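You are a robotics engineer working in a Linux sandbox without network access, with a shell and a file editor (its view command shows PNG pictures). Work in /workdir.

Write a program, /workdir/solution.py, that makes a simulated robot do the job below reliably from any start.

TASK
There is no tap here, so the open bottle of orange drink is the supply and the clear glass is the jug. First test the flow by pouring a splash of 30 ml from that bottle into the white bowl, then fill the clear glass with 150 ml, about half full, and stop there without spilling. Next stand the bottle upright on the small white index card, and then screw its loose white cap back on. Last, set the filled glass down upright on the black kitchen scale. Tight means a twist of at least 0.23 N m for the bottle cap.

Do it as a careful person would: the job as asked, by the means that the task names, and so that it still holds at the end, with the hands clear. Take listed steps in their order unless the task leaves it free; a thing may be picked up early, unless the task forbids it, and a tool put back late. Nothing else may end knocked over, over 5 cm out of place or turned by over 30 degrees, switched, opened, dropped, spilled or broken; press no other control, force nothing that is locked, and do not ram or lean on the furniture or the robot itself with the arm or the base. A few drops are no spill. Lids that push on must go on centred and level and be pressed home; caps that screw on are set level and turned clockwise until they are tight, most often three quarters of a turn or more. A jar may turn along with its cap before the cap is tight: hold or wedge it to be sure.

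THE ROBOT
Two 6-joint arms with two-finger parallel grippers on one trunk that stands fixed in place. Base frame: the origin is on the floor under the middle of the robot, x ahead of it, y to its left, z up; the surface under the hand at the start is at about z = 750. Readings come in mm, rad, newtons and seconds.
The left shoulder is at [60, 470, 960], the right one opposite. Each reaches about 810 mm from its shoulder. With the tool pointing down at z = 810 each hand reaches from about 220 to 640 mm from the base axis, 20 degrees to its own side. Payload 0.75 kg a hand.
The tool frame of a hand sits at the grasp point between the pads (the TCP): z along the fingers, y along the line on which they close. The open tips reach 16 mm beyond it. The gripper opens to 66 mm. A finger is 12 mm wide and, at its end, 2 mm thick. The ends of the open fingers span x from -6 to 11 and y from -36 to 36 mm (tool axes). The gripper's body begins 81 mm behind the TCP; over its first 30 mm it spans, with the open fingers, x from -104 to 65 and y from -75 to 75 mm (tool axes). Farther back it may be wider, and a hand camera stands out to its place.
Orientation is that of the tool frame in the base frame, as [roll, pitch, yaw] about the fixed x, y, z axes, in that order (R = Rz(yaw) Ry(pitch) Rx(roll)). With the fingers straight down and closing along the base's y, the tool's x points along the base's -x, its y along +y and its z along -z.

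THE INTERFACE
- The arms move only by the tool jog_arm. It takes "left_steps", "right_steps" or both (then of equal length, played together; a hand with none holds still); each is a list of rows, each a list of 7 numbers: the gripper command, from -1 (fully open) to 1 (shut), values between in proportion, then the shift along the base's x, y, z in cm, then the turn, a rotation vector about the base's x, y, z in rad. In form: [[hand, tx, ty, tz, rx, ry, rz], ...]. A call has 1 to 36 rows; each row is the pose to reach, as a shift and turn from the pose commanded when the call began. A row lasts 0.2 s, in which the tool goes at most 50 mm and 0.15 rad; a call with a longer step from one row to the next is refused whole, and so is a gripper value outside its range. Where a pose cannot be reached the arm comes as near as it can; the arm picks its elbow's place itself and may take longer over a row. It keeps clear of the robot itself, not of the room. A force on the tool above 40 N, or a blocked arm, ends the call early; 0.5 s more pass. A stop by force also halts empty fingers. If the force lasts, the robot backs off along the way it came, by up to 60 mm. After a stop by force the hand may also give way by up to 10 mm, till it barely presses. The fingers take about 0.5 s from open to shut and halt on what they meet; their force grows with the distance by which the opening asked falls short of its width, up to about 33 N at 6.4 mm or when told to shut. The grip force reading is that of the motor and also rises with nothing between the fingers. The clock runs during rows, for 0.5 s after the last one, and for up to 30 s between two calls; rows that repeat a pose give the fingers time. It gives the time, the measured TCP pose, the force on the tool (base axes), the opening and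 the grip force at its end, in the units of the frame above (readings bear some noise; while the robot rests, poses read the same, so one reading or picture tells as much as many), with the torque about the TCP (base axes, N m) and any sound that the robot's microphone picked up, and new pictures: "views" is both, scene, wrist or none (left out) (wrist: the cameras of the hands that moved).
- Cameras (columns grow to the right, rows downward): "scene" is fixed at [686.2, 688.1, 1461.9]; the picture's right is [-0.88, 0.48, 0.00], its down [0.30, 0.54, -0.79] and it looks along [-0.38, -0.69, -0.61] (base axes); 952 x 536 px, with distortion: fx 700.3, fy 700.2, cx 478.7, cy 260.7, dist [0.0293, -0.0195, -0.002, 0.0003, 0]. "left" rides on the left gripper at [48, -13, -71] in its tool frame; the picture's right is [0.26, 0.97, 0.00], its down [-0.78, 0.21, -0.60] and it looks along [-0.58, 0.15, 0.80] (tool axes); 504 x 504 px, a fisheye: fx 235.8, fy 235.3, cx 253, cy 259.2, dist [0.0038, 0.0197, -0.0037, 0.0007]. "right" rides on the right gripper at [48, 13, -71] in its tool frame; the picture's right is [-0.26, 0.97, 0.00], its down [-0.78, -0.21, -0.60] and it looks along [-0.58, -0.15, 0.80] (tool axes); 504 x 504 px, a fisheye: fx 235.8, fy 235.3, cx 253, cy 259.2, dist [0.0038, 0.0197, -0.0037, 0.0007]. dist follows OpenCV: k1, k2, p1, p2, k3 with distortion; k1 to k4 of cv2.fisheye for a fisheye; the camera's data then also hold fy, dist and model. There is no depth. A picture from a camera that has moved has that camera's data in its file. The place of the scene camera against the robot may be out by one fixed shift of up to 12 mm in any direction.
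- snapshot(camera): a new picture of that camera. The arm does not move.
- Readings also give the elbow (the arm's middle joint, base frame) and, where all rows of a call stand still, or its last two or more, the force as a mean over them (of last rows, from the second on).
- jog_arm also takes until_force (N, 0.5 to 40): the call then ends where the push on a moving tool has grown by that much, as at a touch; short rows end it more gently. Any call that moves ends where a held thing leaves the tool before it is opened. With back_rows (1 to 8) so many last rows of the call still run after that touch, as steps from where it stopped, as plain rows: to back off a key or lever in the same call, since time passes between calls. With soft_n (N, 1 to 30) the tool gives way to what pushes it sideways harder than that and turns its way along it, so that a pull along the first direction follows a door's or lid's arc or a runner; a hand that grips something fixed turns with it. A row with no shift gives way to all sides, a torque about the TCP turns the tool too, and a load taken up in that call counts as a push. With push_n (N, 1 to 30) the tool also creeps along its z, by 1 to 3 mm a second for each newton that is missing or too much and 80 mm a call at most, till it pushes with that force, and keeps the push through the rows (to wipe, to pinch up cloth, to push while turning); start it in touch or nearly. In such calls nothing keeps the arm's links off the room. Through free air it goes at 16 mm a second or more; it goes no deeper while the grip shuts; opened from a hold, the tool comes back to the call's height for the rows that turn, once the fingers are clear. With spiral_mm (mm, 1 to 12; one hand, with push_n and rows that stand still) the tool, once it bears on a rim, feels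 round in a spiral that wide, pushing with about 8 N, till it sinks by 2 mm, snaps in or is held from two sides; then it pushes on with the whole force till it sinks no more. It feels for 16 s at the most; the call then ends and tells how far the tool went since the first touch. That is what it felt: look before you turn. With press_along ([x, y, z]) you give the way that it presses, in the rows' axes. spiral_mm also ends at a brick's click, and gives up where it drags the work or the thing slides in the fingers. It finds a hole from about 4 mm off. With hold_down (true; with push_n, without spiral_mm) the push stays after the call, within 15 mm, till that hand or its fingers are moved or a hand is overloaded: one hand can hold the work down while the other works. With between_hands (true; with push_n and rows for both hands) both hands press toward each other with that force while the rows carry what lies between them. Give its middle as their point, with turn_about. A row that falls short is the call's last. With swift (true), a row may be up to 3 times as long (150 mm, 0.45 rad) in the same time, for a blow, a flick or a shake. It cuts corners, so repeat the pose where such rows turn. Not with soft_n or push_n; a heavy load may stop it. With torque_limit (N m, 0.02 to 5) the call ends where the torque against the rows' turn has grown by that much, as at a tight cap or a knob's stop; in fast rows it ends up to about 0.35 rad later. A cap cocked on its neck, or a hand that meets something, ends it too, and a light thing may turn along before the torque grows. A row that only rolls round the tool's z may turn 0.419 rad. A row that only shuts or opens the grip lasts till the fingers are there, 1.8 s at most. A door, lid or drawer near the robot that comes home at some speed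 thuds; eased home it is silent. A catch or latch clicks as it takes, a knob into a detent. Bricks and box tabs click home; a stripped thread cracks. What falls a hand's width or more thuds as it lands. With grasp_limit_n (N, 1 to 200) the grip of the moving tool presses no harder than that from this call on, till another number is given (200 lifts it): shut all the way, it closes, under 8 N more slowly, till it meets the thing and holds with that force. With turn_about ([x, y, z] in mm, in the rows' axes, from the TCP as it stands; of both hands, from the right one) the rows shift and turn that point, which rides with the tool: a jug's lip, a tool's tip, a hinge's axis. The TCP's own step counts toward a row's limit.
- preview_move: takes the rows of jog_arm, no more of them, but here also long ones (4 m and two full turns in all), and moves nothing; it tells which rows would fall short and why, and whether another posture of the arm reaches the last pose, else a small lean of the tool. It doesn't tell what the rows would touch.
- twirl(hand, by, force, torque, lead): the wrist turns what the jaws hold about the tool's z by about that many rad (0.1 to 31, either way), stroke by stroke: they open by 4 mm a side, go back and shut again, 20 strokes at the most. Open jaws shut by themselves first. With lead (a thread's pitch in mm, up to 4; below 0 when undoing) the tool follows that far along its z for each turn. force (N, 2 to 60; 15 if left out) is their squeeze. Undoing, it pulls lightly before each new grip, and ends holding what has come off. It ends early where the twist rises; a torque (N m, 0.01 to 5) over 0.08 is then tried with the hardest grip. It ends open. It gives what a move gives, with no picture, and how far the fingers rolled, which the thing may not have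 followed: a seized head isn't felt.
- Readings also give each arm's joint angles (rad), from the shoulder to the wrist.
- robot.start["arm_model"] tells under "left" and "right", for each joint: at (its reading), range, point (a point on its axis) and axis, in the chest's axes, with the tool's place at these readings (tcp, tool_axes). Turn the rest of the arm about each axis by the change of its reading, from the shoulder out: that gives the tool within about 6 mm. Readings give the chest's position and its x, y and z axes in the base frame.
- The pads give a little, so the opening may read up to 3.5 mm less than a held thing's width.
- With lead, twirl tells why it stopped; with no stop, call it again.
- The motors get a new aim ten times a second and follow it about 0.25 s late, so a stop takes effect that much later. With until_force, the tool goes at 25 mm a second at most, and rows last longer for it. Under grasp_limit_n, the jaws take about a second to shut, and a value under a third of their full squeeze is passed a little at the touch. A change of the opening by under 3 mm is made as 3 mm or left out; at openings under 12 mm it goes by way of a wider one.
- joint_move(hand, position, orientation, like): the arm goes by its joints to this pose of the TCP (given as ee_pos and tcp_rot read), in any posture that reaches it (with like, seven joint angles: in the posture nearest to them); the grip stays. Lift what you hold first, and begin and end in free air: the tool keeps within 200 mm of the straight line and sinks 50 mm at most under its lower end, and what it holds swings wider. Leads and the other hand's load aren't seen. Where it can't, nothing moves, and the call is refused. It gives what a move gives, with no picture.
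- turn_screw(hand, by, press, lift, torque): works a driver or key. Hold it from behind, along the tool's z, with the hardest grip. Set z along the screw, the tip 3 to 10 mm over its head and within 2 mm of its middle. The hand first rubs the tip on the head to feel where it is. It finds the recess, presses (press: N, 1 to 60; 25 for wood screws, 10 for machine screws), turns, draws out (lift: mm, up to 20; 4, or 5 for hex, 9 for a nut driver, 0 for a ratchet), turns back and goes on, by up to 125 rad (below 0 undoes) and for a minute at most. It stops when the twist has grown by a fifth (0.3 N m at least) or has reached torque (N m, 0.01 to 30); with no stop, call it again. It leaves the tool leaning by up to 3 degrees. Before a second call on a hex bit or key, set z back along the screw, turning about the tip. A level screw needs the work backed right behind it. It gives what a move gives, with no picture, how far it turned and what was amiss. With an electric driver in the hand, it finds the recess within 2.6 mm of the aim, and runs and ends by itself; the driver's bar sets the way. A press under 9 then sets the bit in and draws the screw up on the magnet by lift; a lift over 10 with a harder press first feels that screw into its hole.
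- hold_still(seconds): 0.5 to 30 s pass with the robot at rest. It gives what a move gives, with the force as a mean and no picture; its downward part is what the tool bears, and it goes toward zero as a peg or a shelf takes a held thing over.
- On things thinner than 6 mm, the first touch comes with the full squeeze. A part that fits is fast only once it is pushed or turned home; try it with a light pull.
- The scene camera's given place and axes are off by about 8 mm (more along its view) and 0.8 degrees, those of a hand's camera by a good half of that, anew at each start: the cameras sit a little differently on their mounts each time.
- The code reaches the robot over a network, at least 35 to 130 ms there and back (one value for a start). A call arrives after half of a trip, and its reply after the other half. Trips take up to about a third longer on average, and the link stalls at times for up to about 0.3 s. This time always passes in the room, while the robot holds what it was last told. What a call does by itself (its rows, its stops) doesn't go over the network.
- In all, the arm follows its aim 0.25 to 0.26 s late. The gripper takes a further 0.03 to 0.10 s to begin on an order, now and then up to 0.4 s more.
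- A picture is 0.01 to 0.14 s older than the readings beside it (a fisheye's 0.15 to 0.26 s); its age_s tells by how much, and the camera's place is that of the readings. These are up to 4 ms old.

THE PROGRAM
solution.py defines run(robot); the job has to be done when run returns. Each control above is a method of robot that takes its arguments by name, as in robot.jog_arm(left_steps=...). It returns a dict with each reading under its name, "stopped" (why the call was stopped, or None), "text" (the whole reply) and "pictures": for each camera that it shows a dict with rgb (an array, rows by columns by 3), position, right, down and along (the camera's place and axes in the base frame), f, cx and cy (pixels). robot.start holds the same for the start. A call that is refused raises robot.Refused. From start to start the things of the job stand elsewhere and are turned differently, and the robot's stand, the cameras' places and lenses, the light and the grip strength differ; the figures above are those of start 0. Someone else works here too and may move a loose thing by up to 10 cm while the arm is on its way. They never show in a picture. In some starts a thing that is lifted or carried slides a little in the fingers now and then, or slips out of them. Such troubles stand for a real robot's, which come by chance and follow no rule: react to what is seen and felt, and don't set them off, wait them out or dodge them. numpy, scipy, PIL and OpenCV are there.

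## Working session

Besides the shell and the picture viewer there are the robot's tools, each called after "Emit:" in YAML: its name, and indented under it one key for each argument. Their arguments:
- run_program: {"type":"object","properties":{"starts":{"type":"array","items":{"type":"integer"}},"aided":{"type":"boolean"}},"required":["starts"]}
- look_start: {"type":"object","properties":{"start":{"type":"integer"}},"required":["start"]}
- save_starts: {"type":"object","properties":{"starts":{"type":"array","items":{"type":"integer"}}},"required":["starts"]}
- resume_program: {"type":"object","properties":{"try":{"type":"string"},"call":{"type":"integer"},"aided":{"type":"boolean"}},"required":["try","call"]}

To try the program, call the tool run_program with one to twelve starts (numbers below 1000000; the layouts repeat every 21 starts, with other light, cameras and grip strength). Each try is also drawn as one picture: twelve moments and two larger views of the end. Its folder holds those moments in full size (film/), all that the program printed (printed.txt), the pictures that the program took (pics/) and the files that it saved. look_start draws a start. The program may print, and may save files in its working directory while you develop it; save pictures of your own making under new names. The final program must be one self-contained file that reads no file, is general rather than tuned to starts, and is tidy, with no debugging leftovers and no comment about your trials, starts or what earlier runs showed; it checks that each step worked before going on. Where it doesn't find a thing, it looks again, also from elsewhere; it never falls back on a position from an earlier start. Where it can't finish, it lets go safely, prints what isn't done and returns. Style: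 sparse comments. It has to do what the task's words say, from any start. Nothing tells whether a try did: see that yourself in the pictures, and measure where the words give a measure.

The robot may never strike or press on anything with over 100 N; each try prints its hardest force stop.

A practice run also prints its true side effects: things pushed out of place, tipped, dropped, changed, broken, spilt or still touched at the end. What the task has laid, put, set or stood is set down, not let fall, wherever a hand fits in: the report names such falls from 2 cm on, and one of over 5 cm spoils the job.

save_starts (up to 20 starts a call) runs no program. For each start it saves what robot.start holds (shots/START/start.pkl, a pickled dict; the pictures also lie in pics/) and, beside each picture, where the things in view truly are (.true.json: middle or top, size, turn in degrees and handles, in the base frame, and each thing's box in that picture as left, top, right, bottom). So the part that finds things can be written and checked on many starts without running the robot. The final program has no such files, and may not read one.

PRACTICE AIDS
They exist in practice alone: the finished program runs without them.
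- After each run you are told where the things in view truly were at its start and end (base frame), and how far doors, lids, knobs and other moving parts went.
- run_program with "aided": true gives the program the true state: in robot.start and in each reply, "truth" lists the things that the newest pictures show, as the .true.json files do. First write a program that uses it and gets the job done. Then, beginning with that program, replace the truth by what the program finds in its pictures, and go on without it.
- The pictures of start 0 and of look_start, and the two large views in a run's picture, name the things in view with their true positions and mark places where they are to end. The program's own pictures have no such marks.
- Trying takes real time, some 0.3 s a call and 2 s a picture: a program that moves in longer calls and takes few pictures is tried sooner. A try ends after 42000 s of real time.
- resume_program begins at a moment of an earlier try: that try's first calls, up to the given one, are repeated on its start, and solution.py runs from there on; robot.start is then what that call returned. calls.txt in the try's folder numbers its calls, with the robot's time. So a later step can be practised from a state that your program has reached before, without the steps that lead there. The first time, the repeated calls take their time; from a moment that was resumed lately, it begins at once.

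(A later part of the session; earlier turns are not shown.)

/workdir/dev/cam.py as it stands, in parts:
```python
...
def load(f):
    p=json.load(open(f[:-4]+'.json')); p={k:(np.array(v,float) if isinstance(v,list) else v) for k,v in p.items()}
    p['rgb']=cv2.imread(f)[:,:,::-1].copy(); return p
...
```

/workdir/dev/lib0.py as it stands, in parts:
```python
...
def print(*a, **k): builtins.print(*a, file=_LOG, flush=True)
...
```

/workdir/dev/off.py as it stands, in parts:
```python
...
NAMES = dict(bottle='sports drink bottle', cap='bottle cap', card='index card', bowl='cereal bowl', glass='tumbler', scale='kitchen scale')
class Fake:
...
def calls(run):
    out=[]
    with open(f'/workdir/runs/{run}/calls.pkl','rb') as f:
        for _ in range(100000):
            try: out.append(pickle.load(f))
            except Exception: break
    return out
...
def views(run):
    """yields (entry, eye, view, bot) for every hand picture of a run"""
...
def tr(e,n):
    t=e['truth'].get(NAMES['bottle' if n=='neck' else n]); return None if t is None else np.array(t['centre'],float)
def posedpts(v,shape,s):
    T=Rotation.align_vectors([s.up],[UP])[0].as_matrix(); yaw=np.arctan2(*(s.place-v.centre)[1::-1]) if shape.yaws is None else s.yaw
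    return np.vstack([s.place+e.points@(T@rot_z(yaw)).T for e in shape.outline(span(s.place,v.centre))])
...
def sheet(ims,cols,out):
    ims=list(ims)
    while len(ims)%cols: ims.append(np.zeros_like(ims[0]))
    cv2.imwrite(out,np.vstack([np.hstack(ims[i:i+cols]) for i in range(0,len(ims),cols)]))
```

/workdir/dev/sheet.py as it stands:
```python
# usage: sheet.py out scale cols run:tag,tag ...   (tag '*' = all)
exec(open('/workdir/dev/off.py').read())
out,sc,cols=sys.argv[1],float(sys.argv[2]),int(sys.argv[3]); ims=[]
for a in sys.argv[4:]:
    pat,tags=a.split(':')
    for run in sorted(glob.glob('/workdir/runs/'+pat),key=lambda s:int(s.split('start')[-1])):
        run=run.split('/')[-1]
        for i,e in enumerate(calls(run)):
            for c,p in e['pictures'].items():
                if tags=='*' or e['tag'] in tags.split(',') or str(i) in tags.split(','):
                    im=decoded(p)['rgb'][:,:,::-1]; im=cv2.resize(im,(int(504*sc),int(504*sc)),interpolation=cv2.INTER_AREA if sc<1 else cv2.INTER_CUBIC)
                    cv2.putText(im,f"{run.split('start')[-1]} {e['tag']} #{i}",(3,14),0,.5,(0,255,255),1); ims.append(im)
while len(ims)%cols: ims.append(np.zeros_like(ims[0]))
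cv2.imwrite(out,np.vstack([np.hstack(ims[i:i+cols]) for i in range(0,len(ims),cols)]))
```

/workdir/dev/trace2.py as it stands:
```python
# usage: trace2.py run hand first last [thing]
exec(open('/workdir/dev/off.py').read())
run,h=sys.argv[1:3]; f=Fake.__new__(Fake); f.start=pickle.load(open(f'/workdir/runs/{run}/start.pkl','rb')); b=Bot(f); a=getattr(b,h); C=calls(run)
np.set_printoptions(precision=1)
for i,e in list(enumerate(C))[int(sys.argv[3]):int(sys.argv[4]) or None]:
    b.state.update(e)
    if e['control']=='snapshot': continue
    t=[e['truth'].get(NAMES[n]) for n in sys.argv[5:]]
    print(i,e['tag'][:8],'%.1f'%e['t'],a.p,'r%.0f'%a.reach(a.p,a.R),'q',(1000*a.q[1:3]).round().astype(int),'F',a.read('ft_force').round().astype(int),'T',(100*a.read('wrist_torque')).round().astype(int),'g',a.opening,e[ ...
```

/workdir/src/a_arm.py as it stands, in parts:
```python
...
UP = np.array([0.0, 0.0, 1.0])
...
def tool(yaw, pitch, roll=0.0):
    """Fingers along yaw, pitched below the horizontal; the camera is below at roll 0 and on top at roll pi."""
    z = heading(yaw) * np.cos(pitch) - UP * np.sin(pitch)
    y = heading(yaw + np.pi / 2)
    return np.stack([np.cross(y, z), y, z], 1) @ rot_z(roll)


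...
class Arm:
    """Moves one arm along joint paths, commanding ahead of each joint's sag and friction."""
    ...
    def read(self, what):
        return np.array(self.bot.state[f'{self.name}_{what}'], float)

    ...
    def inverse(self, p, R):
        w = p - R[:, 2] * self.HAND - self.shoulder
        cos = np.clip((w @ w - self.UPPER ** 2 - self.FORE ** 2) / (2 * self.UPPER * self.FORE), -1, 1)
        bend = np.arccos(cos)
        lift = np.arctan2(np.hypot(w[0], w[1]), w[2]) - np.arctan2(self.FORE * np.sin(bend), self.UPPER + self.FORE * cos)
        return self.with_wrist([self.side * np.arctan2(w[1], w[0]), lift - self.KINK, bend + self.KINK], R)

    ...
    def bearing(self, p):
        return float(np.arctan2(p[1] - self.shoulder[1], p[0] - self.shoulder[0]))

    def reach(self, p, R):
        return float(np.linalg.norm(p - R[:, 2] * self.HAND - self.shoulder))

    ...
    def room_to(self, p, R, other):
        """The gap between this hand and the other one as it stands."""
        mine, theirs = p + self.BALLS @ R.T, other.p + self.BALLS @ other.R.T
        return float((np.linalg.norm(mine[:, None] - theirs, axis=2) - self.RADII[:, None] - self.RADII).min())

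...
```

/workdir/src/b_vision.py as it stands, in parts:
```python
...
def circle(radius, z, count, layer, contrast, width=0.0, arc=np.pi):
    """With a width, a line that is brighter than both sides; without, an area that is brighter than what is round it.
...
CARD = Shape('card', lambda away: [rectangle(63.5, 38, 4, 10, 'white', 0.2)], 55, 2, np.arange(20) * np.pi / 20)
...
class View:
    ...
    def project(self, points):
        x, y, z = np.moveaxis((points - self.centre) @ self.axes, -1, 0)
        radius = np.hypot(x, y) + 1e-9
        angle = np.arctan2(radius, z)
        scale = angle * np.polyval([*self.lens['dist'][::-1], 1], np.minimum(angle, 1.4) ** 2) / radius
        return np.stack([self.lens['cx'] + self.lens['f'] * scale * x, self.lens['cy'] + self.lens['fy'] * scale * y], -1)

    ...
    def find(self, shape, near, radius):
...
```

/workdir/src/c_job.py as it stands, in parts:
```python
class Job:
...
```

View /workdir/tmp/s.png

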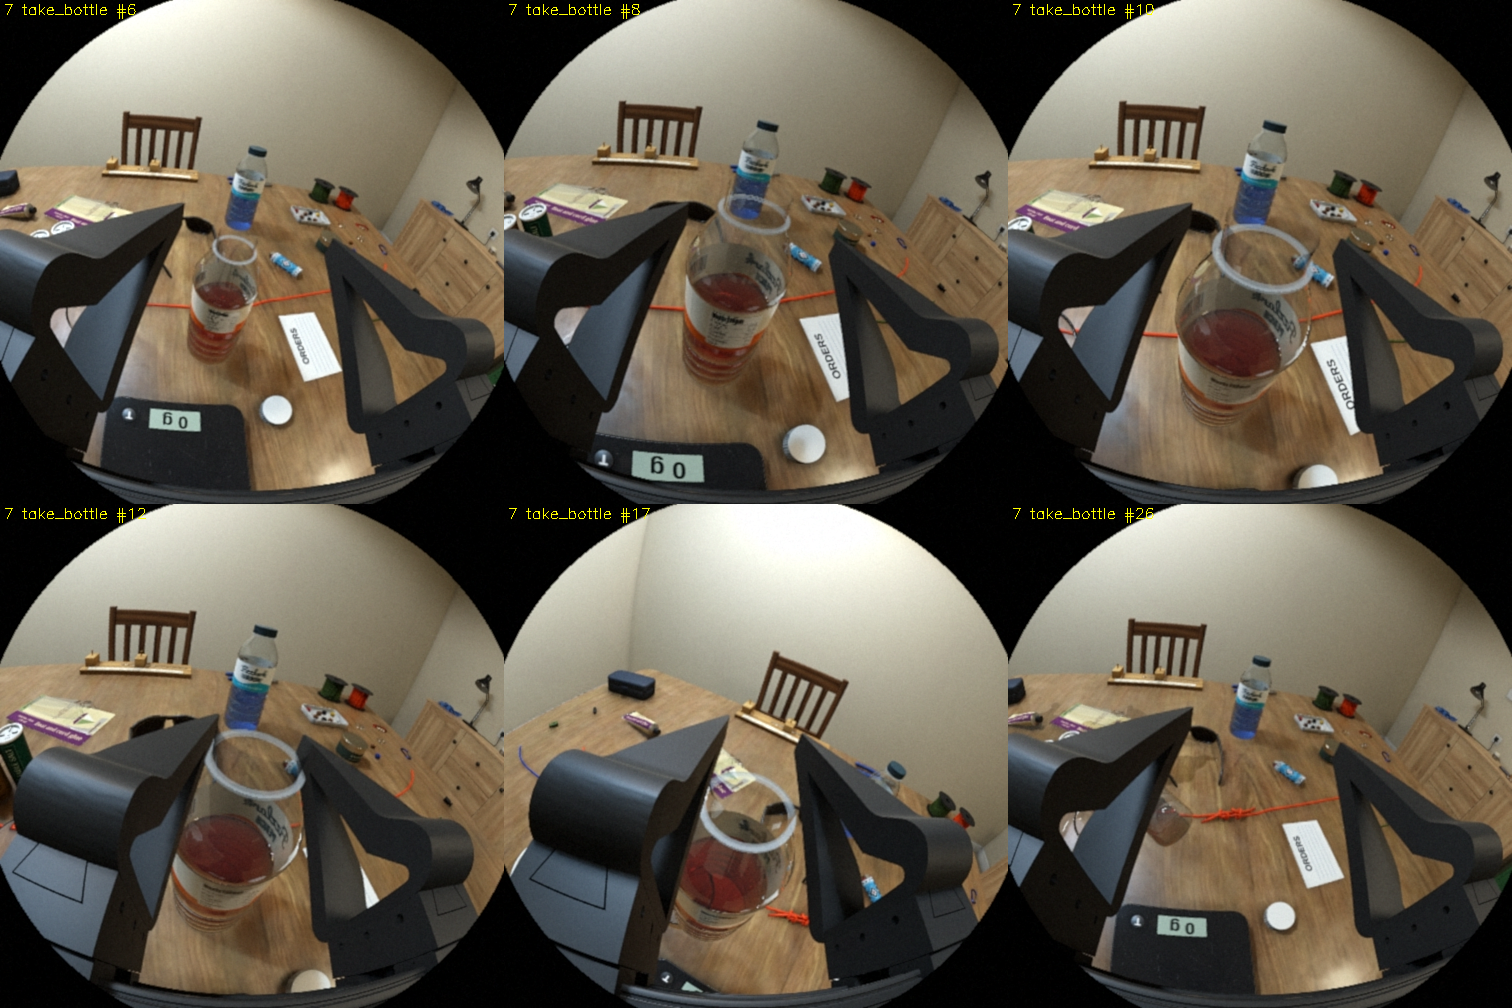

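```bash
cd /workdir && for r in 015_start1 015_start3 015_start4 015_start7 015_start9 015_start12 016_start4 016_start9 017_start1 017_start3 017_start9; do echo "== $r"; grep -E "held (take_bottle|stand_bottle)|STOP|hoist|set_opening\[0\]|lifted" runs/$r/log.txt | cut -c1-170; done
```

```text
== 015_start1
set_opening[0]  28.8 l [503.6 -84.8 940.7] F [-8, 12, 6] Tz -0.11 g 35.0 bottle[504,-92,852]y81t0 cap[380,-140,757]y-90t0 glass[512,10,796]y-7t0
STOP 31.9 take_bottle stopped in row 5 (left hand): the force on the tool passed its limit at 40 N (the readings are from after the 
STOP 35.5 take_bottle stopped in row 4 (left hand): the force on the tool passed its limit at 40 N (the readings are from after the 
    j.take_bottle(L); shot(j.bot, 'scene', 's'); show(L, 'lifted', 'bottle')
== 015_start3
set_opening[0]  25.1 l [539.1  23.3 939.3] F [-6, 10, 6] Tz 0.1 g 34.7 bottle[538,11,852]y-7t0 cap[430,-40,757]y-90t0 glass[536,209,796]y-169t0
  held take_bottle bottle 0.73 at [-5.5  0.4  5.4] axis [57.1  0.4 -4.8]
lifted 30.2 l [ 540.2   25.6 1059.3] F [0, 0, -15] Tz 0.07 g 33.8 bottle[542,16,971]y-6t2
set_opening[0]  90.3 r [539.4  11.9 950.4] F [0, 2, -8] Tz -0.03 g 35.2 bottle[540,15,852]y-10t0 cap[430,-40,757]y-90t0 glass[536,209,796]y-169t0
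STOP 92.3 take_bottle stopped in row 5 (right hand): the held thing left the tool; the commanded pose is now the measured one
== 015_start4
set_opening[0]  27.1 l [543.7 -84.4 944.6] F [1, -2, 0] Tz 0.06 g 39.0 bottle[561,-68,852]y4t0 cap[430,-140,757]y-90t0 glass[552,79,796]y-87t0
STOP 30.0 take_bottle stopped in row 4 (left hand): the force on the tool passed its limit at 40 N (the readings are from after the 
STOP 32.1 take_bottle stopped in row 8 (left hand): the force on the tool passed its limit at 40 N (the readings are from after the 
    j.take_bottle(L); shot(j.bot, 'scene', 's'); show(L, 'lifted', 'bottle')
== 015_start7
set_opening[0]  22.5 l [537.3  33.5 938.2] F [-7, 11, 3] Tz -0.05 g 38.8 bottle[543,34,852]y25t0 cap[430,-40,757]y-90t0 glass[543,183,796]y89t0
  held take_bottle bottle 0.73 at [-4.2  0.3  7.9] axis [57.1 -0.8 -4.8]
lifted 27.7 l [ 537.5   33.3 1063.8] F [-2, 1, -14] Tz 0.07 g 35.0 bottle[545,34,973]y30t1
set_opening[0]  91.9 r [526.6  60.2 953.2] F [-13, -18, 4] Tz -0.02 g 35.0 bottle[544,40,852]y33t1 cap[430,-40,757]y-90t0 glass[543,183,796]y89t0
STOP 96.8 take_bottle stopped in row 5 (right hand): the force on the tool passed its limit at 40 N (the readings are from after the
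== 015_start9
set_opening[0]  36.4 l [564.3 -22.  937.1] F [-4, 2, 4] Tz -0.28 g 35.1 bottle[559,-42,853]y-91t1 cap[430,-90,757]y-90t0 glass[532,61,796]y6t0
STOP 39.7 take_bottle stopped in row 5 (left hand): the force on the tool passed its limit at 40 N (the readings are from after the 
STOP 43.3 take_bottle stopped in row 4 (left hand): the force on the tool passed its limit at 40 N (the readings are from after the 
    j.take_bottle(L); shot(j.bot, 'scene', 's'); show(L, 'lifted', 'bottle')
== 015_start12
set_opening[0]  25.9 l [469.5 -34.3 948.2] F [-2, 6, 4] Tz -0.05 g 34.6 bottle[481,-28,852]y-91t0 cap[380,-140,757]y-90t0 glass[490,94,796]y102t0
  held take_bottle bottle 0.81 at [-6.   0.4  8.2] axis [57.2  0.6 -3.2]
lifted 30.4 l [ 468.6  -32.7 1057.3] F [0, -1, -14] Tz 0.06 g 34.6 bottle[480,-27,961]y-91t0
set_opening[0]  87.0 r [495.2 -54.9 941.3] F [-6, -6, 3] Tz -0.03 g 34.8 bottle[482,-29,852]y-93t0 cap[380,-140,757]y-90t0 glass[490,94,796]y102t0
  held take_bottle bottle 0.7 at [-3.9 -0.3  6. ] axis [57.1 -0.4 -5.2]
== 016_start4
set_opening[0]  18.5 l [540.9 -84.1 946.4] F [-13, 17, 4] Tz 0.28 g 35.9 bottle[561,-70,852]y3t0 cap[430,-140,757]y-90t0 glass[552,79,796]y-87t0
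STOP 26.7  stopped in row 2 (left hand): the force on the tool passed its limit at 40 N (the readings are from after the 
== 016_start9
set_opening[0]  18.5 l [565.5 -17.7 933.4] F [-7, 8, 6] Tz -0.02 g 37.2 bottle[560,-39,852]y-90t1 cap[430,-90,757]y-90t0 glass[532,61,796]y6t0
STOP 25.9  stopped in row 1 (left hand): the force on the tool passed its limit at 40 N (the readings are from after the 
== 017_start1
set_opening[0]  29.1 l [503.1 -84.  939.4] F [-7, 10, 4] Tz -0.04 g 35.8 bottle[504,-92,852]y81t0
  held take_bottle bottle 0.71 at [-2.6  0.2  8.7] axis [57.1 -0.4 -5. ]
hoist[1060]  46.0 l [ 463.9  150.8 1074.6] F [6, -10, -11] Tz -0.05 g 34.8 bottle[463,152,987]y139t3
  held take_bottle bottle 0.81 at [-3.4  1.   7.1] axis [57.  -0.2 -5.5]
lifted 46.0 l [ 463.9  150.8 1074.6] F [6, -10, -11] Tz -0.05 g 34.8 bottle[463,152,987]y139t3
set_opening[0]  104.3 r [494.7 -97.7 940.4] F [9, 11, -3] Tz 0.11 g 35.6 bottle[504,-91,852]y81t0
  held take_bottle bottle 0.7 at [-0.1  1.   7. ] axis [57.2 -0.3 -2.5]
hoist[1060]  109.3 r [ 493.3  -99.6 1058.8] F [0, 2, -16] Tz -0.02 g 35.4 bottle[504,-96,970]y81t0
  held take_bottle bottle 0.77 at [-3.8  0.  12.3] axis [57.  -0.5 -5.9]
  held stand_bottle bottle 0.77 at [-3.9 -0.3 12.1] axis [57.  -0.9 -6.2]
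set_opening[0]  148.5 r [ 379.8 -138.1  769.9] F [-9, -11, 4] Tz 0.05 g 39.6 bottle[478,-182,854]y74t0 cap[379,-139,758]y-90t0
set_opening[0]  183.6 l [ 478.4 -171.4  923.9] F [-4, 8, 1] Tz 0.13 g 52.2 bottle[479,-182,854]y75t0 cap[450,-434,1090]y-123t4
== 017_start3
set_opening[0]  27.0 l [536.9  24.3 939.8] F [6, -7, -5] Tz -0.01 g 34.9 bottle[538,11,852]y-8t0
  held take_bottle bottle 0.73 at [-3.8  0.2  8.7] axis [57.2  1.5 -3.3]
hoist[1060]  39.6 l [ 535.1  145.5 1091.3] F [7, -13, -11] Tz -0.09 g 34.6 bottle[541,137,1006]y35t1
  held take_bottle bottle 0.76 at [-5.4  1.   8.6] axis [57.1  3.8 -2.1]
lifted 39.6 l [ 535.1  145.5 1091.3] F [7, -13, -11] Tz -0.09 g 34.6 bottle[541,137,1006]y35t1
set_opening[0]  98.7 r [533.4  14.9 948.8] F [10, 13, 0] Tz 0.19 g 35.8 bottle[537,16,852]y-4t1
  held take_bottle bottle 0.73 at [-3.  -0.3 10.2] axis [57.   1.2 -5.2]
hoist[1060]  111.9 r [ 523.2 -122.4 1081.9] F [2, -1, -13] Tz 0.08 g 34.7 bottle[525,-123,985]y-36t1
  held take_bottle bottle 0.77 at [-4.6 -0.6 10.1] axis [57.1  0.  -5.1]
  held stand_bottle bottle 0.77 at [-3.9 -0.6  9.2] axis [57.1  0.  -5.2]
set_opening[0]  154.0 r [428.3 -45.4 767.7] F [9, 7, -1] Tz 0.08 g 40.0 bottle[520,-142,854]y-11t0 cap[430,-41,758]y-90t0
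set_opening[0]  187.4 l [ 525.1 -124.9  924.8] F [-3, 4, 0] Tz -0.01 g 52.2 bottle[522,-141,854]y-9t0 cap[449,-433,1098]y-142t26
== 017_start9
set_opening[0]  37.2 l [564.5 -22.2 937.4] F [-2, 1, 2] Tz -0.13 g 34.9 bottle[559,-42,852]y-90t1
  held take_bottle bottle 0.75 at [-5.3  0.7  8.7] axis [57.1 -0.2 -4.5]
hoist[1060]  53.6 l [ 503.7  210.8 1075.9] F [11, -14, -8] Tz 0.01 g 34.9 bottle[504,197,996]y-27t2
  held take_bottle bottle 0.75 at [-5.7  0.9  8.9] axis [57.1 -0.7 -4.1]
lifted 53.6 l [ 503.7  210.8 1075.9] F [11, -14, -8] Tz 0.01 g 34.9 bottle[504,197,996]y-27t2
set_opening[0]  111.6 r [564.2 -53.  940.1] F [-5, -5, 4] Tz 0.02 g 35.7 bottle[560,-40,852]y-91t0
  held take_bottle bottle 0.73 at [-3.7 -1.   8.5] axis [57.2  0.1 -3.2]
hoist[1060]  123.8 r [ 555.6 -173.8 1086.4] F [8, 10, -10] Tz 0.02 g 34.6 bottle[556,-161,1001]y-128t3
  held take_bottle bottle 0.7 at [-2.8 -0.3  4.7] axis [57.3  1.9 -0.9]
  held stand_bottle bottle 0.68 at [-3.  -0.5  4.9] axis [57.2  2.1 -1.4]
set_opening[0]  168.7 r [431.4 -96.  772.1] F [-6, -6, 6] Tz -0.02 g 39.9 bottle[538,-167,854]y-99t0 cap[430,-90,758]y-90t0
```

```bash
cd /workdir && python3 dev/trace2.py 017_start4 left 10 0 bottle | cut -c1-200 | sed 's/stopped in row/STOP/'; echo; python3 dev/trace2.py 017_start12 left 10 28 bottle glass | cut -c1-230| sed 's/stopped in row/STOP/'; echo; python3 dev/trace2.py 017_start1 left 10 26 bottle | cut -c1-230| sed 's/stopped in row/STOP/'; grep -n "jog_arm" runs/017_start4/calls.txt | tail -5 | cut -c1-200
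```

```text
10 take_bot 21.7 [540.  -86.8 946.1] r553 q [ 976 1038] F [-10  15   6] T [  6  34 -24] g 66.0 0.1  [561, -68, 852] y3 t0
12 take_bot 23.2 [541.7 -85.8 944. ] r553 q [ 983 1040] F [ 4 -6  4] T [ 4 23 -9] g 66.0 0.1  [561, -68, 852] y3 t0
13 take_bot 24.2 [542.1 -85.1 939.6] r552 q [ 983 1044] F [ 2 -4 -4] T [ 0 15 -3] g 66.0 0.0  [561, -68, 852] y3 t0
14 take_bot 25.2 [543.3 -84.1 943.9] r552 q [ 981 1044] F [ 3 -2 -4] T [ 14  27 -26] g 66.0 0.0  [561, -68, 852] y3 t0
15 take_bot 26.2 [543.5 -84.2 944.6] r553 q [ 981 1042] F [ 2 -3 -6] T [ -8 -24  15] g 66.0 0.0  [561, -68, 852] y3 t0
16 take_bot 27.8 [543.6 -84.1 944.4] r553 q [ 981 1042] F [ 2 -3  0] T [ -2 -21  12] g 38.2 27.4  [561, -68, 852] y3 t0
18 take_bot 31.7 [ 560.2 -110.1 1064.6] r593 q [990 607] F [  2  -4 -13] T [  7 -11  36] g 34.3 27.8  [574, -97, 968] y2 t1
19 take_bot 35.0 [ 574.4   46.8 1067.1] r594 q [988 590] F [ 3 -4 -1] T [ 10 -18   9] g 34.3 28.2 STOP 14 (left hand): the force on the tool passed  [579, 62, 961] y48 t4
20 take_bot 36.8 [ 553.2   91.7 1080. ] r597 q [988 545] F [-4  6 -3] T [ 11 -17  28] g 34.2 27.3 STOP 6 (left hand): the force on the tool passed i [559, 104, 974] y62 t3
21 take_bot 38.8 [ 507.3  143.4 1095. ] r598 q [972 520] F [-17  25  -7] T [ 10 -14  31] g 34.1 28.0 STOP 8 (left hand): the force on the tool passed i [514, 155, 989] y82 t2

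11 take_bot 21.8 [469.3 -34.2 942.1] r491 q [ 777 1452] F [  8 -16  -6] T [  6  35 -15] g 66.0 0.1  [481, -28, 852] y-91 t0 [490, 94, 796] y102 t0
12 take_bot 23.5 [469.8 -33.5 945.5] r490 q [ 771 1456] F [  7 -16   0] T [-17  15 -11] g 34.6 33.1  [481, -28, 852] y-92 t0 [490, 94, 796] y102 t0
14 take_bot 27.1 [ 495.2  -80.6 1058.4] r554 q [ 770 1030] F [ -4   7 -10] T [  2 -19  28] g 34.6 32.4  [505, -76, 964] y-92 t1 [490, 94, 796] y102 t0
15 take_bot 29.9 [ 500.5   28.3 1068.8] r553 q [ 740 1038] F [ 12 -20  -8] T [  2  -9 -38] g 34.6 33.3  [506, 34, 973] y-61 t2 [490, 94, 796] y102 t0
16 take_bot 30.6 [ 499.5   30.7 1072.3] r553 q [ 730 1038] F [ 12 -21  -8] T [  0  -9 -44] g 34.6 33.0  [505, 36, 977] y-60 t3 [490, 94, 796] y102 t0
17 take_bot 33.4 [491.8  44.4 961.9] r523 q [ 819 1253] F [ 12 -23 -13] T [-25  29 -30] g 34.6 32.5  [495, 54, 867] y-60 t4 [475, 124, 796] y92 t0
18 take_bot 35.3 [496.2  37.1 964. ] r535 q [ 843 1175] F [-9 19 -1] T [ -2   0 -25] g 34.6 33.1 STOP 7 (left hand): the force on the tool passed i [497, 44, 869] y-60 t5 [475, 124, 796] y92 t0
19 take_bot 38.5 [ 485.7   57.2 1099.9] r532 q [ 583 1196] F [ 10 -20  -7] T [ 15 -18  21] g 34.6 33.4  [491, 58, 1005] y-60 t5 [475, 124, 796] y92 t0
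20 take_bot 40.0 [ 482.3   63.6 1071.5] r516 q [ 583 1304] F [  7 -13  -3] T [ -5  22 -10] g 34.6 33.0  [488, 67, 976] y-61 t3 [475, 124, 796] y92 t0
22 put_bott 42.4 [ 470.4  -32.5 1065.7] r502 q [ 557 1388] F [ 0 -3  0] T [-10  -1  38] g 34.6 33.3  [479, -29, 972] y-92 t1 [475, 124, 796] y92 t0
23 put_bott 43.4 [ 467.7  -34.9 1062.7] r502 q [ 565 1389] F [-1  4  1] T [ -5  35 -30] g 34.6 33.4  [478, -30, 968] y-92 t0 [475, 124, 796] y92 t0
24 put_bott 45.8 [466.1 -33.3 958.6] r487 q [ 733 1473] F [ 2 -2  2] T [  3  43 -18] g 34.6 32.7  [477, -28, 865] y-92 t0 [475, 124, 796] y92 t0
25 put_bott 46.8 [466.1 -33.4 955.2] r487 q [ 740 1473] F [ 2 -2  2] T [  7  45 -18] g 34.6 32.4  [477, -28, 862] y-92 t0 [475, 124, 796] y92 t0
26 put_bott 47.7 [466.1 -33.4 950.6] r487 q [ 749 1473] F [ 2 -2  2] T [  9  44 -18] g 34.6 32.2  [477, -28, 857] y-92 t0 [475, 124, 796] y92 t0
27 put_bott 48.7 [466.  -32.9 946.7] r486 q [ 756 1475] F [ 1 -3  1] T [  7  44 -18] g 34.6 32.9  [477, -27, 854] y-92 t0 [475, 124, 796] y92 t0

10 take_bot 25.1 [461.5 -63.9 944.1] r501 q [ 792 1391] F [-9 18  6] T [-12  -9  26] g 66.0 0.1  [504, -92, 852] y81 t0
12 take_bot 26.9 [502.1 -83.8 938.5] r539 q [ 918 1150] F [-13  20   5] T [ -4 -26  21] g 66.0 0.1  [504, -92, 852] y81 t0
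14 take_bot 29.1 [503.1 -84.  939.4] r539 q [ 918 1147] F [-7 10  4] T [-11 -19  25] g 35.8 22.9  [504, -92, 852] y81 t0
16 take_bot 32.9 [ 519.8 -114.3 1066.1] r586 q [911 714] F [ -8  13 -10] T [  5 -10  19] g 34.8 20.3  [522, -118, 977] y81 t1
17 take_bot 36.1 [ 531.7   16.7 1064. ] r586 q [909 712] F [  7 -11 -17] T [  1 -20 -37] g 34.8 20.3  [533, 17, 976] y120 t2
18 take_bot 38.5 [ 502.1   82.2 1076.5] r587 q [888 702] F [  0   0 -13] T [ -9  -5 -30] g 34.8 20.8  [501, 83, 990] y140 t3
19 take_bot 40.9 [ 461.8  154.  1262.4] r587 q [539 698] F [ 15 -28   7] T [-10   3 -37] g 34.8 19.9  [459, 155, 1174] y140 t3
20 take_bot 45.1 [ 464.7  151.4 1071.8] r510 q [ 545 1340] F [  4 -10   0] T [ 13 -21  17] g 34.8 20.3  [464, 152, 985] y139 t3
21 take_bot 46.0 [ 463.9  150.8 1074.6] r510 q [ 539 1340] F [  6 -10 -11] T [-17  16  -1] g 34.8 20.4  [463, 152, 987] y139 t3
23 put_bott 49.9 [ 500.5  -81.6 1065.8] r548 q [ 721 1077] F [-15  24  -4] T [-7  4 35] g 34.8 20.6  [503, -87, 977] y81 t1
24 put_bott 50.9 [ 502.1  -84.7 1061.1] r551 q [ 740 1059] F [-14  25  -3] T [ 11   1 -41] g 34.8 20.2  [505, -89, 972] y81 t0
25 put_bott 53.3 [503.  -84.4 952.6] r539 q [ 894 1147] F [ 3 -4  2] T [  5  38 -24] g 34.8 20.3  [505, -91, 864] y81 t0
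17:17 27.8 s jog_arm
19:19 31.7 s jog_arm
20:20 35.0 s jog_arm
21:21 36.8 s jog_arm
22:22 38.8 s jog_arm
```

View /workdir/start0/pics/000_scene.png

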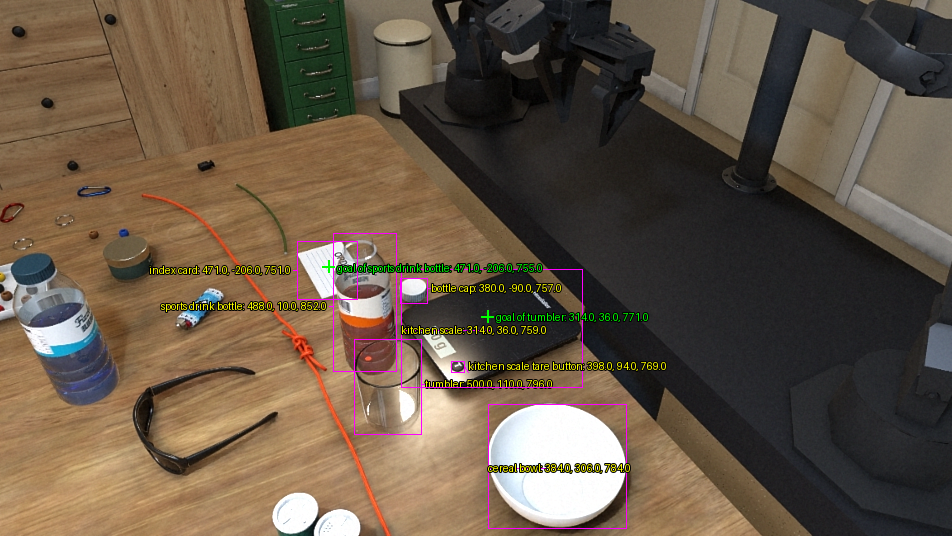

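```bash
cd /workdir && sed -n 13,22p runs/017_start12/calls.txt | cut -c1-300; cat > tmp/q.py <<'E'
exec(open('/workdir/dev/off.py').read())
C=calls('017_start12')
for i in range(13,22):
    e=C[i]; print(i,e['t'],e['control'],e['stopped'],np.delete(e['left_joint angles'],2),e['left_joint angles'][2],'aim(prev)',e['aim']['left'], e['right_ee_pos'])
print(C[16].keys())
E
python3 tmp/q.py; cat runs/017_start12/printed.txt
```

```text
13 23.5 s jog_arm
14 23.6 s snapshot
15 27.1 s jog_arm
16 29.9 s jog_arm
17 30.6 s jog_arm
18 33.4 s jog_arm
19 35.3 s jog_arm
20 38.5 s jog_arm
21 40.0 s jog_arm
22 40.1 s snapshot
13 23.5 snapshot None [ 1.1   0.77  1.46 -2.12  0.94 -0.66] 0.0 aim(prev) [ 1.1   0.73  1.46 -2.12  0.95 -0.67] [274.3, -93.2, 1062.2]
14 27.1 jog_arm None [ 1.1   0.77  1.03 -1.76  0.78 -1.19] 0.0 aim(prev) [ 1.1   0.73  1.46 -2.12  0.95 -0.67] [274.1, -93.3, 1062.5]
15 29.9 jog_arm None [ 1.1   0.74  1.04 -1.57  1.29 -1.26] 0.0 aim(prev) [ 1.1   0.71  1.   -1.76  0.78 -1.2 ] [274.1, -93.4, 1062.6]
16 30.6 jog_arm None [ 1.1   0.73  1.04 -1.56  1.3  -1.28] 0.0 aim(prev) [ 1.1   0.68  1.01 -1.58  1.3  -1.29] [274.1, -93.4, 1062.6]
17 33.4 jog_arm None [ 1.1   0.82  1.25 -1.63  1.3  -1.  ] 0.0 aim(prev) [ 1.1   0.52  1.02 -1.52  1.3  -1.44] [274.1, -93.4, 1062.7]
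18 35.3 jog_arm stopped in row 7 (left hand): the force on the tool passed its limit at 40 N (the readings are from after the stop); the commanded pose is now the measured one [ 1.1   0.84  1.18 -1.58  1.3  -1.05] 0.0 aim(prev) [ 1.1   0.55  1.34 -1.61  1.3  -1.12] [274.1, -93.3, 1062.7]
19 38.5 jog_arm None [ 1.1   0.58  1.2  -1.55  1.29 -1.22] 0.0 aim(prev) [ 1.1   0.84  1.18 -1.58  1.3  -1.05] [274.1, -93.3, 1062.8]
20 40.0 jog_arm None [ 1.1   0.58  1.3  -1.59  1.29 -1.13] 0.0 aim(prev) [ 1.1   0.52  1.24 -1.55  1.29 -1.21] [274.1, -93.2, 1062.8]
21 40.0 snapshot None [ 1.1   0.58  1.3  -1.59  1.29 -1.13] 0.0 aim(prev) [ 1.1   0.55  1.34 -1.61  1.3  -1.12] [274.1, -93.2, 1062.8]
dict_keys(['stopped', 't', 'left_ee_pos', 'left_tcp_rot', 'left_ft_force', 'left_wrist_torque', 'left_grip_width', 'left_grip_force', 'left_joint angles', 'left_elbow', 'right_ee_pos', 'right_tcp_rot', 'right_ft_force', 'right_wrist_torque', 'right_grip_width', 'right_grip_force', 'right_joint angles', 'right_elbow', 'chest position', 'chest axes', "left joints allow a turn about the tool's z of", 'taken', 'left_mean force', 'right_mean force', 'left hand out of reach, approached as far as the arm can', 'control', 'wall', 'tag', 'truth', 'aim', 'args', 'pictures'])
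ended by exception
```

```bash
cd /workdir && cat > tmp/q.py <<'E'
exec(open('/workdir/dev/off.py').read())
base=None
for run in sorted(glob.glob('/workdir/runs/01[4567]_*')):
    run=run.split('/')[-1]; C=calls(run); last={}
    for i,e in enumerate(C):
        for k,v in e.items():
            if ('reach' in k or 'short' in k or 'taken'==k and 0) and last.get(k)!=v:
                h=k.split()[0]
                print(run,i,e['t'],'dt %.1f'%(e['t']-C[i-1]['t']),e['tag'],k[:30],v,np.delete(e[h+'_joint angles'],2)); last[k]=v
ks=set()
for run in sorted(glob.glob('/workdir/runs/01[4567]_*')):
    for e in calls(run.split('/')[-1])[-1:]: ks|=set(e)
print(ks); print(C[5]['taken'])
E
python3 tmp/q.py
```

```text
017_start12 14 27.1 dt 3.6 take_bottle left hand out of reach, approa row 14 (row 14: the arm would meet the other arm; short by 4.0 mm and 0.0 rad) [ 1.1   0.77  1.03 -1.76  0.78 -1.19]
017_start12 16 30.6 dt 0.7 take_bottle left hand out of reach, approa row 1 (row 1: the arm would meet the other arm; short by 3.0 mm and 0.0 rad) [ 1.1   0.73  1.04 -1.56  1.3  -1.28]
{'right_joint angles', 'left_tcp_rot', 'left_wrist_torque', 'stopped in row 4 (left hand)', 'stopped in row 8 (left hand)', 'left_grip_width', 'aim', 'chest position', 'heard', 'left_mean force', 'control', 'truth', 'stopped in row 6 (left hand)', 'taken', 'right_tcp_rot', 'args', 'chest axes', 't', 'stopped in row 1 (left hand)', 'stopped in row 7 (left hand)', 'left_grip_force', 'right_elbow', 'right_ee_pos', 'pictures', 'stopped in row 2 (left hand)', "right joints allow a turn about the tool's z of", 'stopped in row 5 (left hand)', 'stops so far', 'left_ee_pos', 'stopped in row 14 (left hand)', 'stopped in row 5 (right hand)', 'left_elbow', 'left_joint angles', 'right_wrist_torque', 'right_grip_force',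 'tag', 'right_ft_force', "left joints allow a turn about the tool's z of", 'wall', 'right_grip_width', 'left hand out of reach, approached as far as the arm can', 'right_mean force', 'left_ft_force', 'stopped'}
```

```bash
cd /workdir && cat > tmp/q.py <<'E'
exec(open('/workdir/dev/off.py').read())
ims=[]
for s in (1,3,9,12):
    for e,eye,v,b in views(f'017_start{s}'):
        if e['tag']=='stand_bottle' and eye.arm.name=='right':
            c=tr(e,'card'); seen=v.find(CARD,c,60)
            im=v.lens['rgb'][:,:,::-1].copy()
            if seen:
                for p in v.project(posedpts(v,CARD,seen)): cv2.circle(im,tuple(p.round().astype(int)),1,(0,255,0),-1)
                print(s,e['i'],seen.score,seen.level,np.degrees(seen.up[:2]),'true',c,'tcp',eye.arm.p,'bottle',tr(e,'bottle'),e['truth'][NAMES['bottle']]['tilt'])
            cv2.putText(im,f"{s} #{e['i']}",(3,14),0,.5,(0,255,255),1); ims.append(im)
sheet(ims[:8],4,'tmp/s.png')
E
python3 tmp/q.py
```

```text
1 61 0.8158159384142029 [ 492.08 -198.91  750.98] [ 2.85 -1.86] true [ 480. -200.  751.] tcp [ 482.77 -276.6  1065.89] bottle [ 494. -274.  976.] 1
1 73 0.7974287094971975 [ 471.59 -198.16  752.59] [-0.01 -0.6 ] true [ 479. -200.  751.] tcp [ 412.13 -201.38 1006.99] bottle [ 478. -182.  854.] 0
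3 63 0.7569835364213597 [ 530.85 -130.84  764.31] [-2.08 -2.08] true [ 527. -141.  751.] tcp [ 537.48 -236.94 1066.02] bottle [ 533. -243.  968.] 6
3 77 0.7489969428623705 [ 526.14 -133.87  762.06] [-2.4  -2.75] true [ 527. -141.  751.] tcp [ 451.7  -138.98 1007.67] bottle [ 520. -142.  854.] 0
9 69 0.7291168442163279 [ 549.21 -204.49  752.17] [ 0.43 -0.38] true [ 547. -183.  751.] tcp [ 552.72 -245.65 1063.2 ] bottle [ 554. -235.  974.] 2
9 81 0.8245532990409171 [ 542.77 -207.16  753.57] [-0.5   0.03] true [ 547. -183.  751.] tcp [ 468.72 -183.87  998.18] bottle [ 538. -167.  854.] 0
12 64 0.5580030763085397 [ 471.69 -285.66  752.52] [ 0.02 -0.65] true [ 476. -255.  751.] tcp [ 462.58 -319.44 1064.1 ] bottle [ 462. -299.  979.] 1
12 77 0.6781135907235675 [ 482.39 -286.29  746.18] [1.63 2.54] true [ 476. -255.  751.] tcp [ 379.77 -267.19 1001.26] bottle [ 441. -232.  854.] 0
```

View /workdir/tmp/s.png

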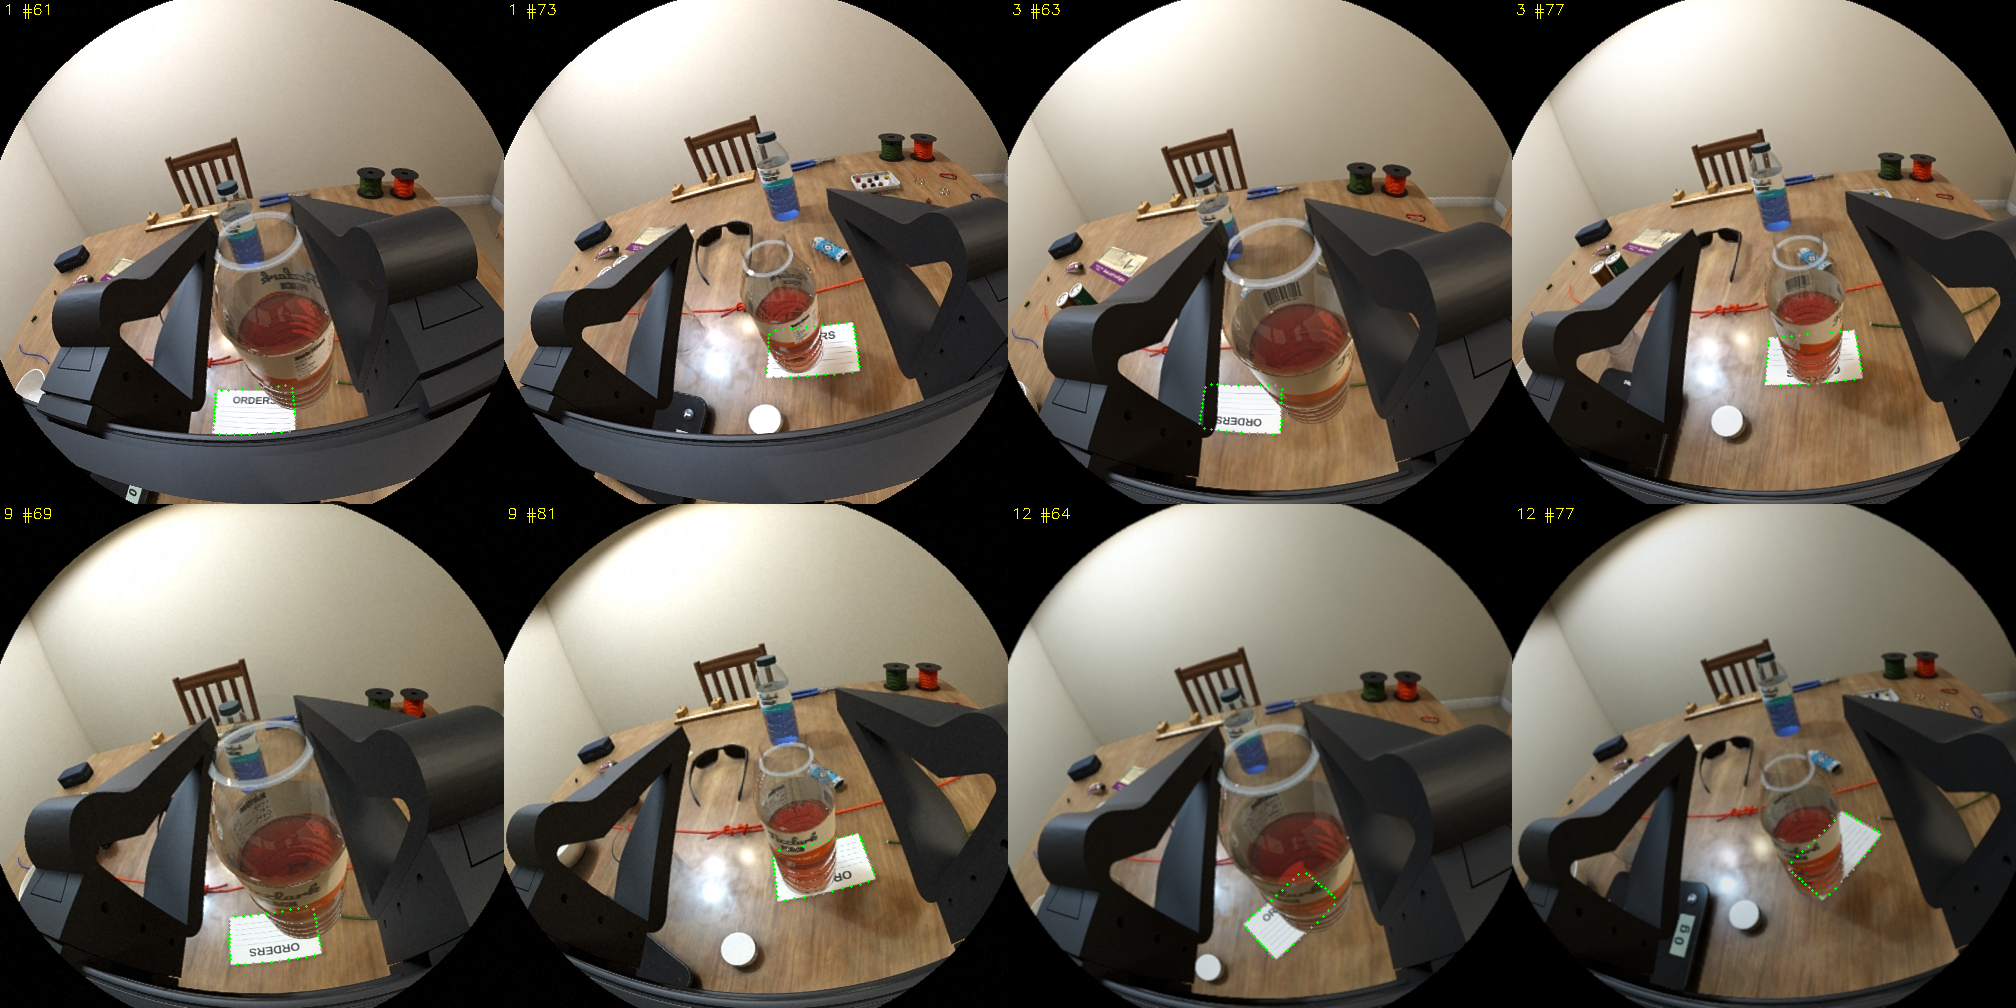

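```bash
cd /workdir && cat dev/fake.py; cat > tmp/q.py <<'E'
exec(open('/workdir/dev/off.py').read())
def job(run):
    f=Fake.__new__(Fake); f.start=pickle.load(open(f'/workdir/runs/{run}/start.pkl','rb')); j=Job(f); C=calls(run); j.bot.state.update(C[-1]); return j,C
j,C=job('017_start9'); L=j.left
place=np.array([544.8,-182.8,937.3])
for turn in (0.1,0.15,0.2,0.3):
    R=tool(L.bearing(place)+turn,0.06,np.pi); p=place+UP*-19-21*R[:,2]; print(turn,L.reach(p,R),L.inverse(p,R))
j,C=job('017_start3'); L,Rr=j.left,j.right
p=np.array([529.9,-133.5,942.2+28]); print(L.p,Rr.bearing(p))
for pitch in (1.0,0.9,0.8):
    print(pitch)
    for d in np.arange(-1.2,1.3,0.3):
        R=tool(Rr.bearing(p)+d,pitch); print('  %.1f reach %.0f room %.0f'%(d,Rr.reach(p,R),Rr.room_to(p,R,L)),Rr.inverse(p,R))
E
python3 tmp/q.py
```

```text
# perfect kinematic stand-in for offline checks
exec(open('/workdir/solution.py').read())
import json,glob,sys
def things(n):
    out={}
    for m in (n,(n+21)%42):
      for f in glob.glob(f'/workdir/shots/{m}/pics/*.true.json'):
        for t in json.load(open(f))['things']:
            if t['centre'][0]<720: out.setdefault(t['name'],t)
    return list(out.values())
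class Fake:
    Refused=KeyError
    def __init__(s,n):
        s.start=pickle.load(open(f'/workdir/shots/{n}/start.pkl','rb')); s.start['truth']=things(n); b=Bot(s); s.arms=dict(left=b.left,right=b.right); s.q={h:a.q for h,a in s.arms.items()}; s.cmd={h:a.forward(a.q)[:2] for h,a in s.arms.items()}; s.t=0; s.trace=[]
    def rep(s): return {**{f'{h}_joint angles':np.insert(q,2,0) for h,q in s.q.items()},'t':s.t,'stopped':None,'truth':s.start['truth']}
    def to(s,h,p,R):
        a=s.arms[h]; q=a.inverse(p,R)+[0,.025,.006,0,.003,0]
        if np.abs(q-s.q[h]).max()>.6 or np.any(q<a.LOW-.05) or np.any(q>a.HIGH+.05) or a.reach(p,R)>560: print('  !!',TAG[0],h,q.round(2),np.abs(q-s.q[h]).max().round(2),round(a.reach(p,R)))
        s.q[h]=q; s.trace.append((TAG[0],h,q))
    def joint_move(s,hand,position,orientation,like): s.cmd[hand]=np.array(position),Rotation.from_euler('xyz',orientation).as_matrix(); s.to(hand,*s.cmd[hand]); return s.rep()
    def jog_arm(s,**a):
        for h in s.q:
            p0,R0=s.cmd[h]
            for r in a.get(h+'_steps',[]): s.cmd[h]=p0+10*np.array(r[1:4]),rot(r[4:])@R0; s.to(h,*s.cmd[h]); s.t+=.2
        s.t+=.5; return s.rep()
    def snapshot(s,camera): return s.rep()
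for n in map(int,sys.argv[1:]):
    f=Fake(n); TRUTH.clear(); _truth(f.start); go(f); B,G=true('bottle'),true('glass'); worst={}
    for tag,h,q in f.trace:
        a=f.arms[h]; p,R,_=a.forward(q); worst[tag]=min(worst.get(tag,999),a.room(p,R,B,36,905),a.room(p,R,B,18,954),a.room(p,R,G,40,842))
    print(n,round(f.t),{k:round(v) for k,v in worst.items() if v<25})
0.1 595.0953285695289 [ 0.97  1.23  0.58 -2.48  0.22 -0.64]
0.15 596.968838815792 [ 0.99  1.25  0.54 -2.23  0.26 -0.89]
0.2 599.575397869789 [ 1.01  1.28  0.49 -2.01  0.3  -1.1 ]
0.3 606.9197348228706 [ 1.04  1.42  0.2  -1.53  0.41 -1.59]
[ 525.09 -124.93  924.79] 0.6217375801224918
1.0
  -1.2 reach 576 room -9 [ 0.81  0.75  0.82 -0.56  1.47  1.41]
  -0.9 reach 548 room 5 [ 0.79  0.6   1.08 -0.53  1.21  1.19]
  -0.6 reach 524 room -2 [ 0.75  0.51  1.25 -0.44  0.99  0.9 ]
  -0.3 reach 508 room 0 [ 0.69  0.45  1.35 -0.27  0.82  0.5 ]
  0.0 reach 503 room 5 [0.62 0.43 1.38 0.   0.76 0.  ]
  0.3 reach 508 room 13 [ 0.55  0.45  1.35  0.27  0.82 -0.5 ]
  0.6 reach 524 room 16 [ 0.5   0.51  1.25  0.44  0.99 -0.9 ]
  0.9 reach 548 room 13 [ 0.46  0.6   1.08  0.53  1.21 -1.19]
  1.2 reach 576 room 14 [ 0.44  0.75  0.82  0.56  1.47 -1.41]
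0.9
  -1.2 reach 570 room -14 [ 0.84  0.74  0.89 -0.67  1.43  1.48]
  -0.9 reach 537 room -0 [ 0.81  0.58  1.16 -0.65  1.14  1.29]
  -0.6 reach 509 room -6 [ 0.77  0.47  1.35 -0.58  0.88  1.02]
  -0.3 reach 490 room -2 [ 0.7   0.41  1.45 -0.37  0.68  0.6 ]
  0.0 reach 484 room 5 [0.62 0.38 1.49 0.   0.6  0.  ]
  0.3 reach 490 room 14 [ 0.54  0.41  1.45  0.37  0.68 -0.6 ]
  0.6 reach 509 room 16 [ 0.48  0.47  1.35  0.58  0.88 -1.02]
  0.9 reach 537 room 13 [ 0.43  0.58  1.16  0.65  1.14 -1.29]
  1.2 reach 570 room 14 [ 0.41  0.74  0.89  0.67  1.43 -1.48]
0.8
  -1.2 reach 565 room -17 [ 0.86  0.73  0.94 -0.78  1.41  1.55]
  -0.9 reach 526 room -5 [ 0.84  0.57  1.23 -0.78  1.09  1.4 ]
  -0.6 reach 494 room -10 [ 0.79  0.45  1.43 -0.74  0.8   1.17]
  -0.3 reach 473 room -4 [ 0.71  0.37  1.55 -0.53  0.55  0.76]
  0.0 reach 465 room 5 [0.62 0.35 1.59 0.   0.43 0.  ]
  0.3 reach 473 room 15 [ 0.53  0.37  1.55  0.53  0.55 -0.76]
  0.6 reach 494 room 16 [ 0.45  0.45  1.43  0.74  0.8  -1.17]
  0.9 reach 526 room 13 [ 0.4   0.57  1.23  0.78  1.09 -1.4 ]
  1.2 reach 565 room 14 [ 0.38  0.73  0.94  0.78  1.41 -1.55]
```

```bash
cd /workdir && cat > tmp/q.py <<'E'
exec(open('/workdir/dev/off.py').read())
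def job(run):
    f=Fake.__new__(Fake); f.start=pickle.load(open(f'/workdir/runs/{run}/start.pkl','rb')); j=Job(f); C=calls(run); j.bot.state.update(C[-1]); return j,C,f
j,C,f=job('017_start3'); L,Rr=j.left,j.right
print(f.start['arm_model']['left']['range'])
p=np.array([529.9,-133.5,942.2+28]); print(L.p,L.R[:,2],L.bearing(p),np.arctan2(L.R[1,2],L.R[0,2]))
for d in np.arange(-0.9,1.0,0.3):
    R=tool(Rr.bearing(p)+d,1.0); mine,theirs=p+Arm.BALLS@R.T,L.p+Arm.BALLS@L.R.T
    D=np.linalg.norm(mine[:,None]-theirs,axis=2)-Arm.RADII[:,None]-Arm.RADII; a,b=np.unravel_index(D.argmin(),D.shape); print(round(d,1),D.min().round(),Arm.BALLS[a],Arm.BALLS[b])
E
python3 tmp/q.py; python3 dev/sheet.py tmp/s.png 1.0 4 '017_start1:seat_cap,hover,down'; ls runs/017_start1/film
```

```text
[[-3.05433, 3.05433], [-1.81514, 1.22173], [0.0, 0.0], [0.03491, 3.10669], [-3.05433, 3.05433], [-1.8326, 2.19911], [-3.05433, 3.05433]]
[ 525.09 -124.93  924.79] [ 0.68 -0.73 -0.06] -0.9090650057417905 -0.8179865678335196
-0.9 5.0 [  3  44 -50] [ 48   0 -71]
-0.6 -2.0 [  3  44 -50] [ 48   0 -71]
-0.3 0.0 [  3  44 -50] [ 48   0 -71]
-0.0 5.0 [  3  38 -22] [ 48   0 -71]
0.3 13.0 [  3  38 -22] [ 48   0 -71]
0.6 16.0 [ 3 34  4] [  3  38 -22]
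0.9 13.0 [ 3 34  4] [  3  38 -22]
00_0s.png
01_21s.png
02_33s.png
03_51s.png
04_67s.png
05_87s.png
06_100s.png
07_119s.png
08_139s.png
09_165s.png
10_184s.png
11_211s.png
```

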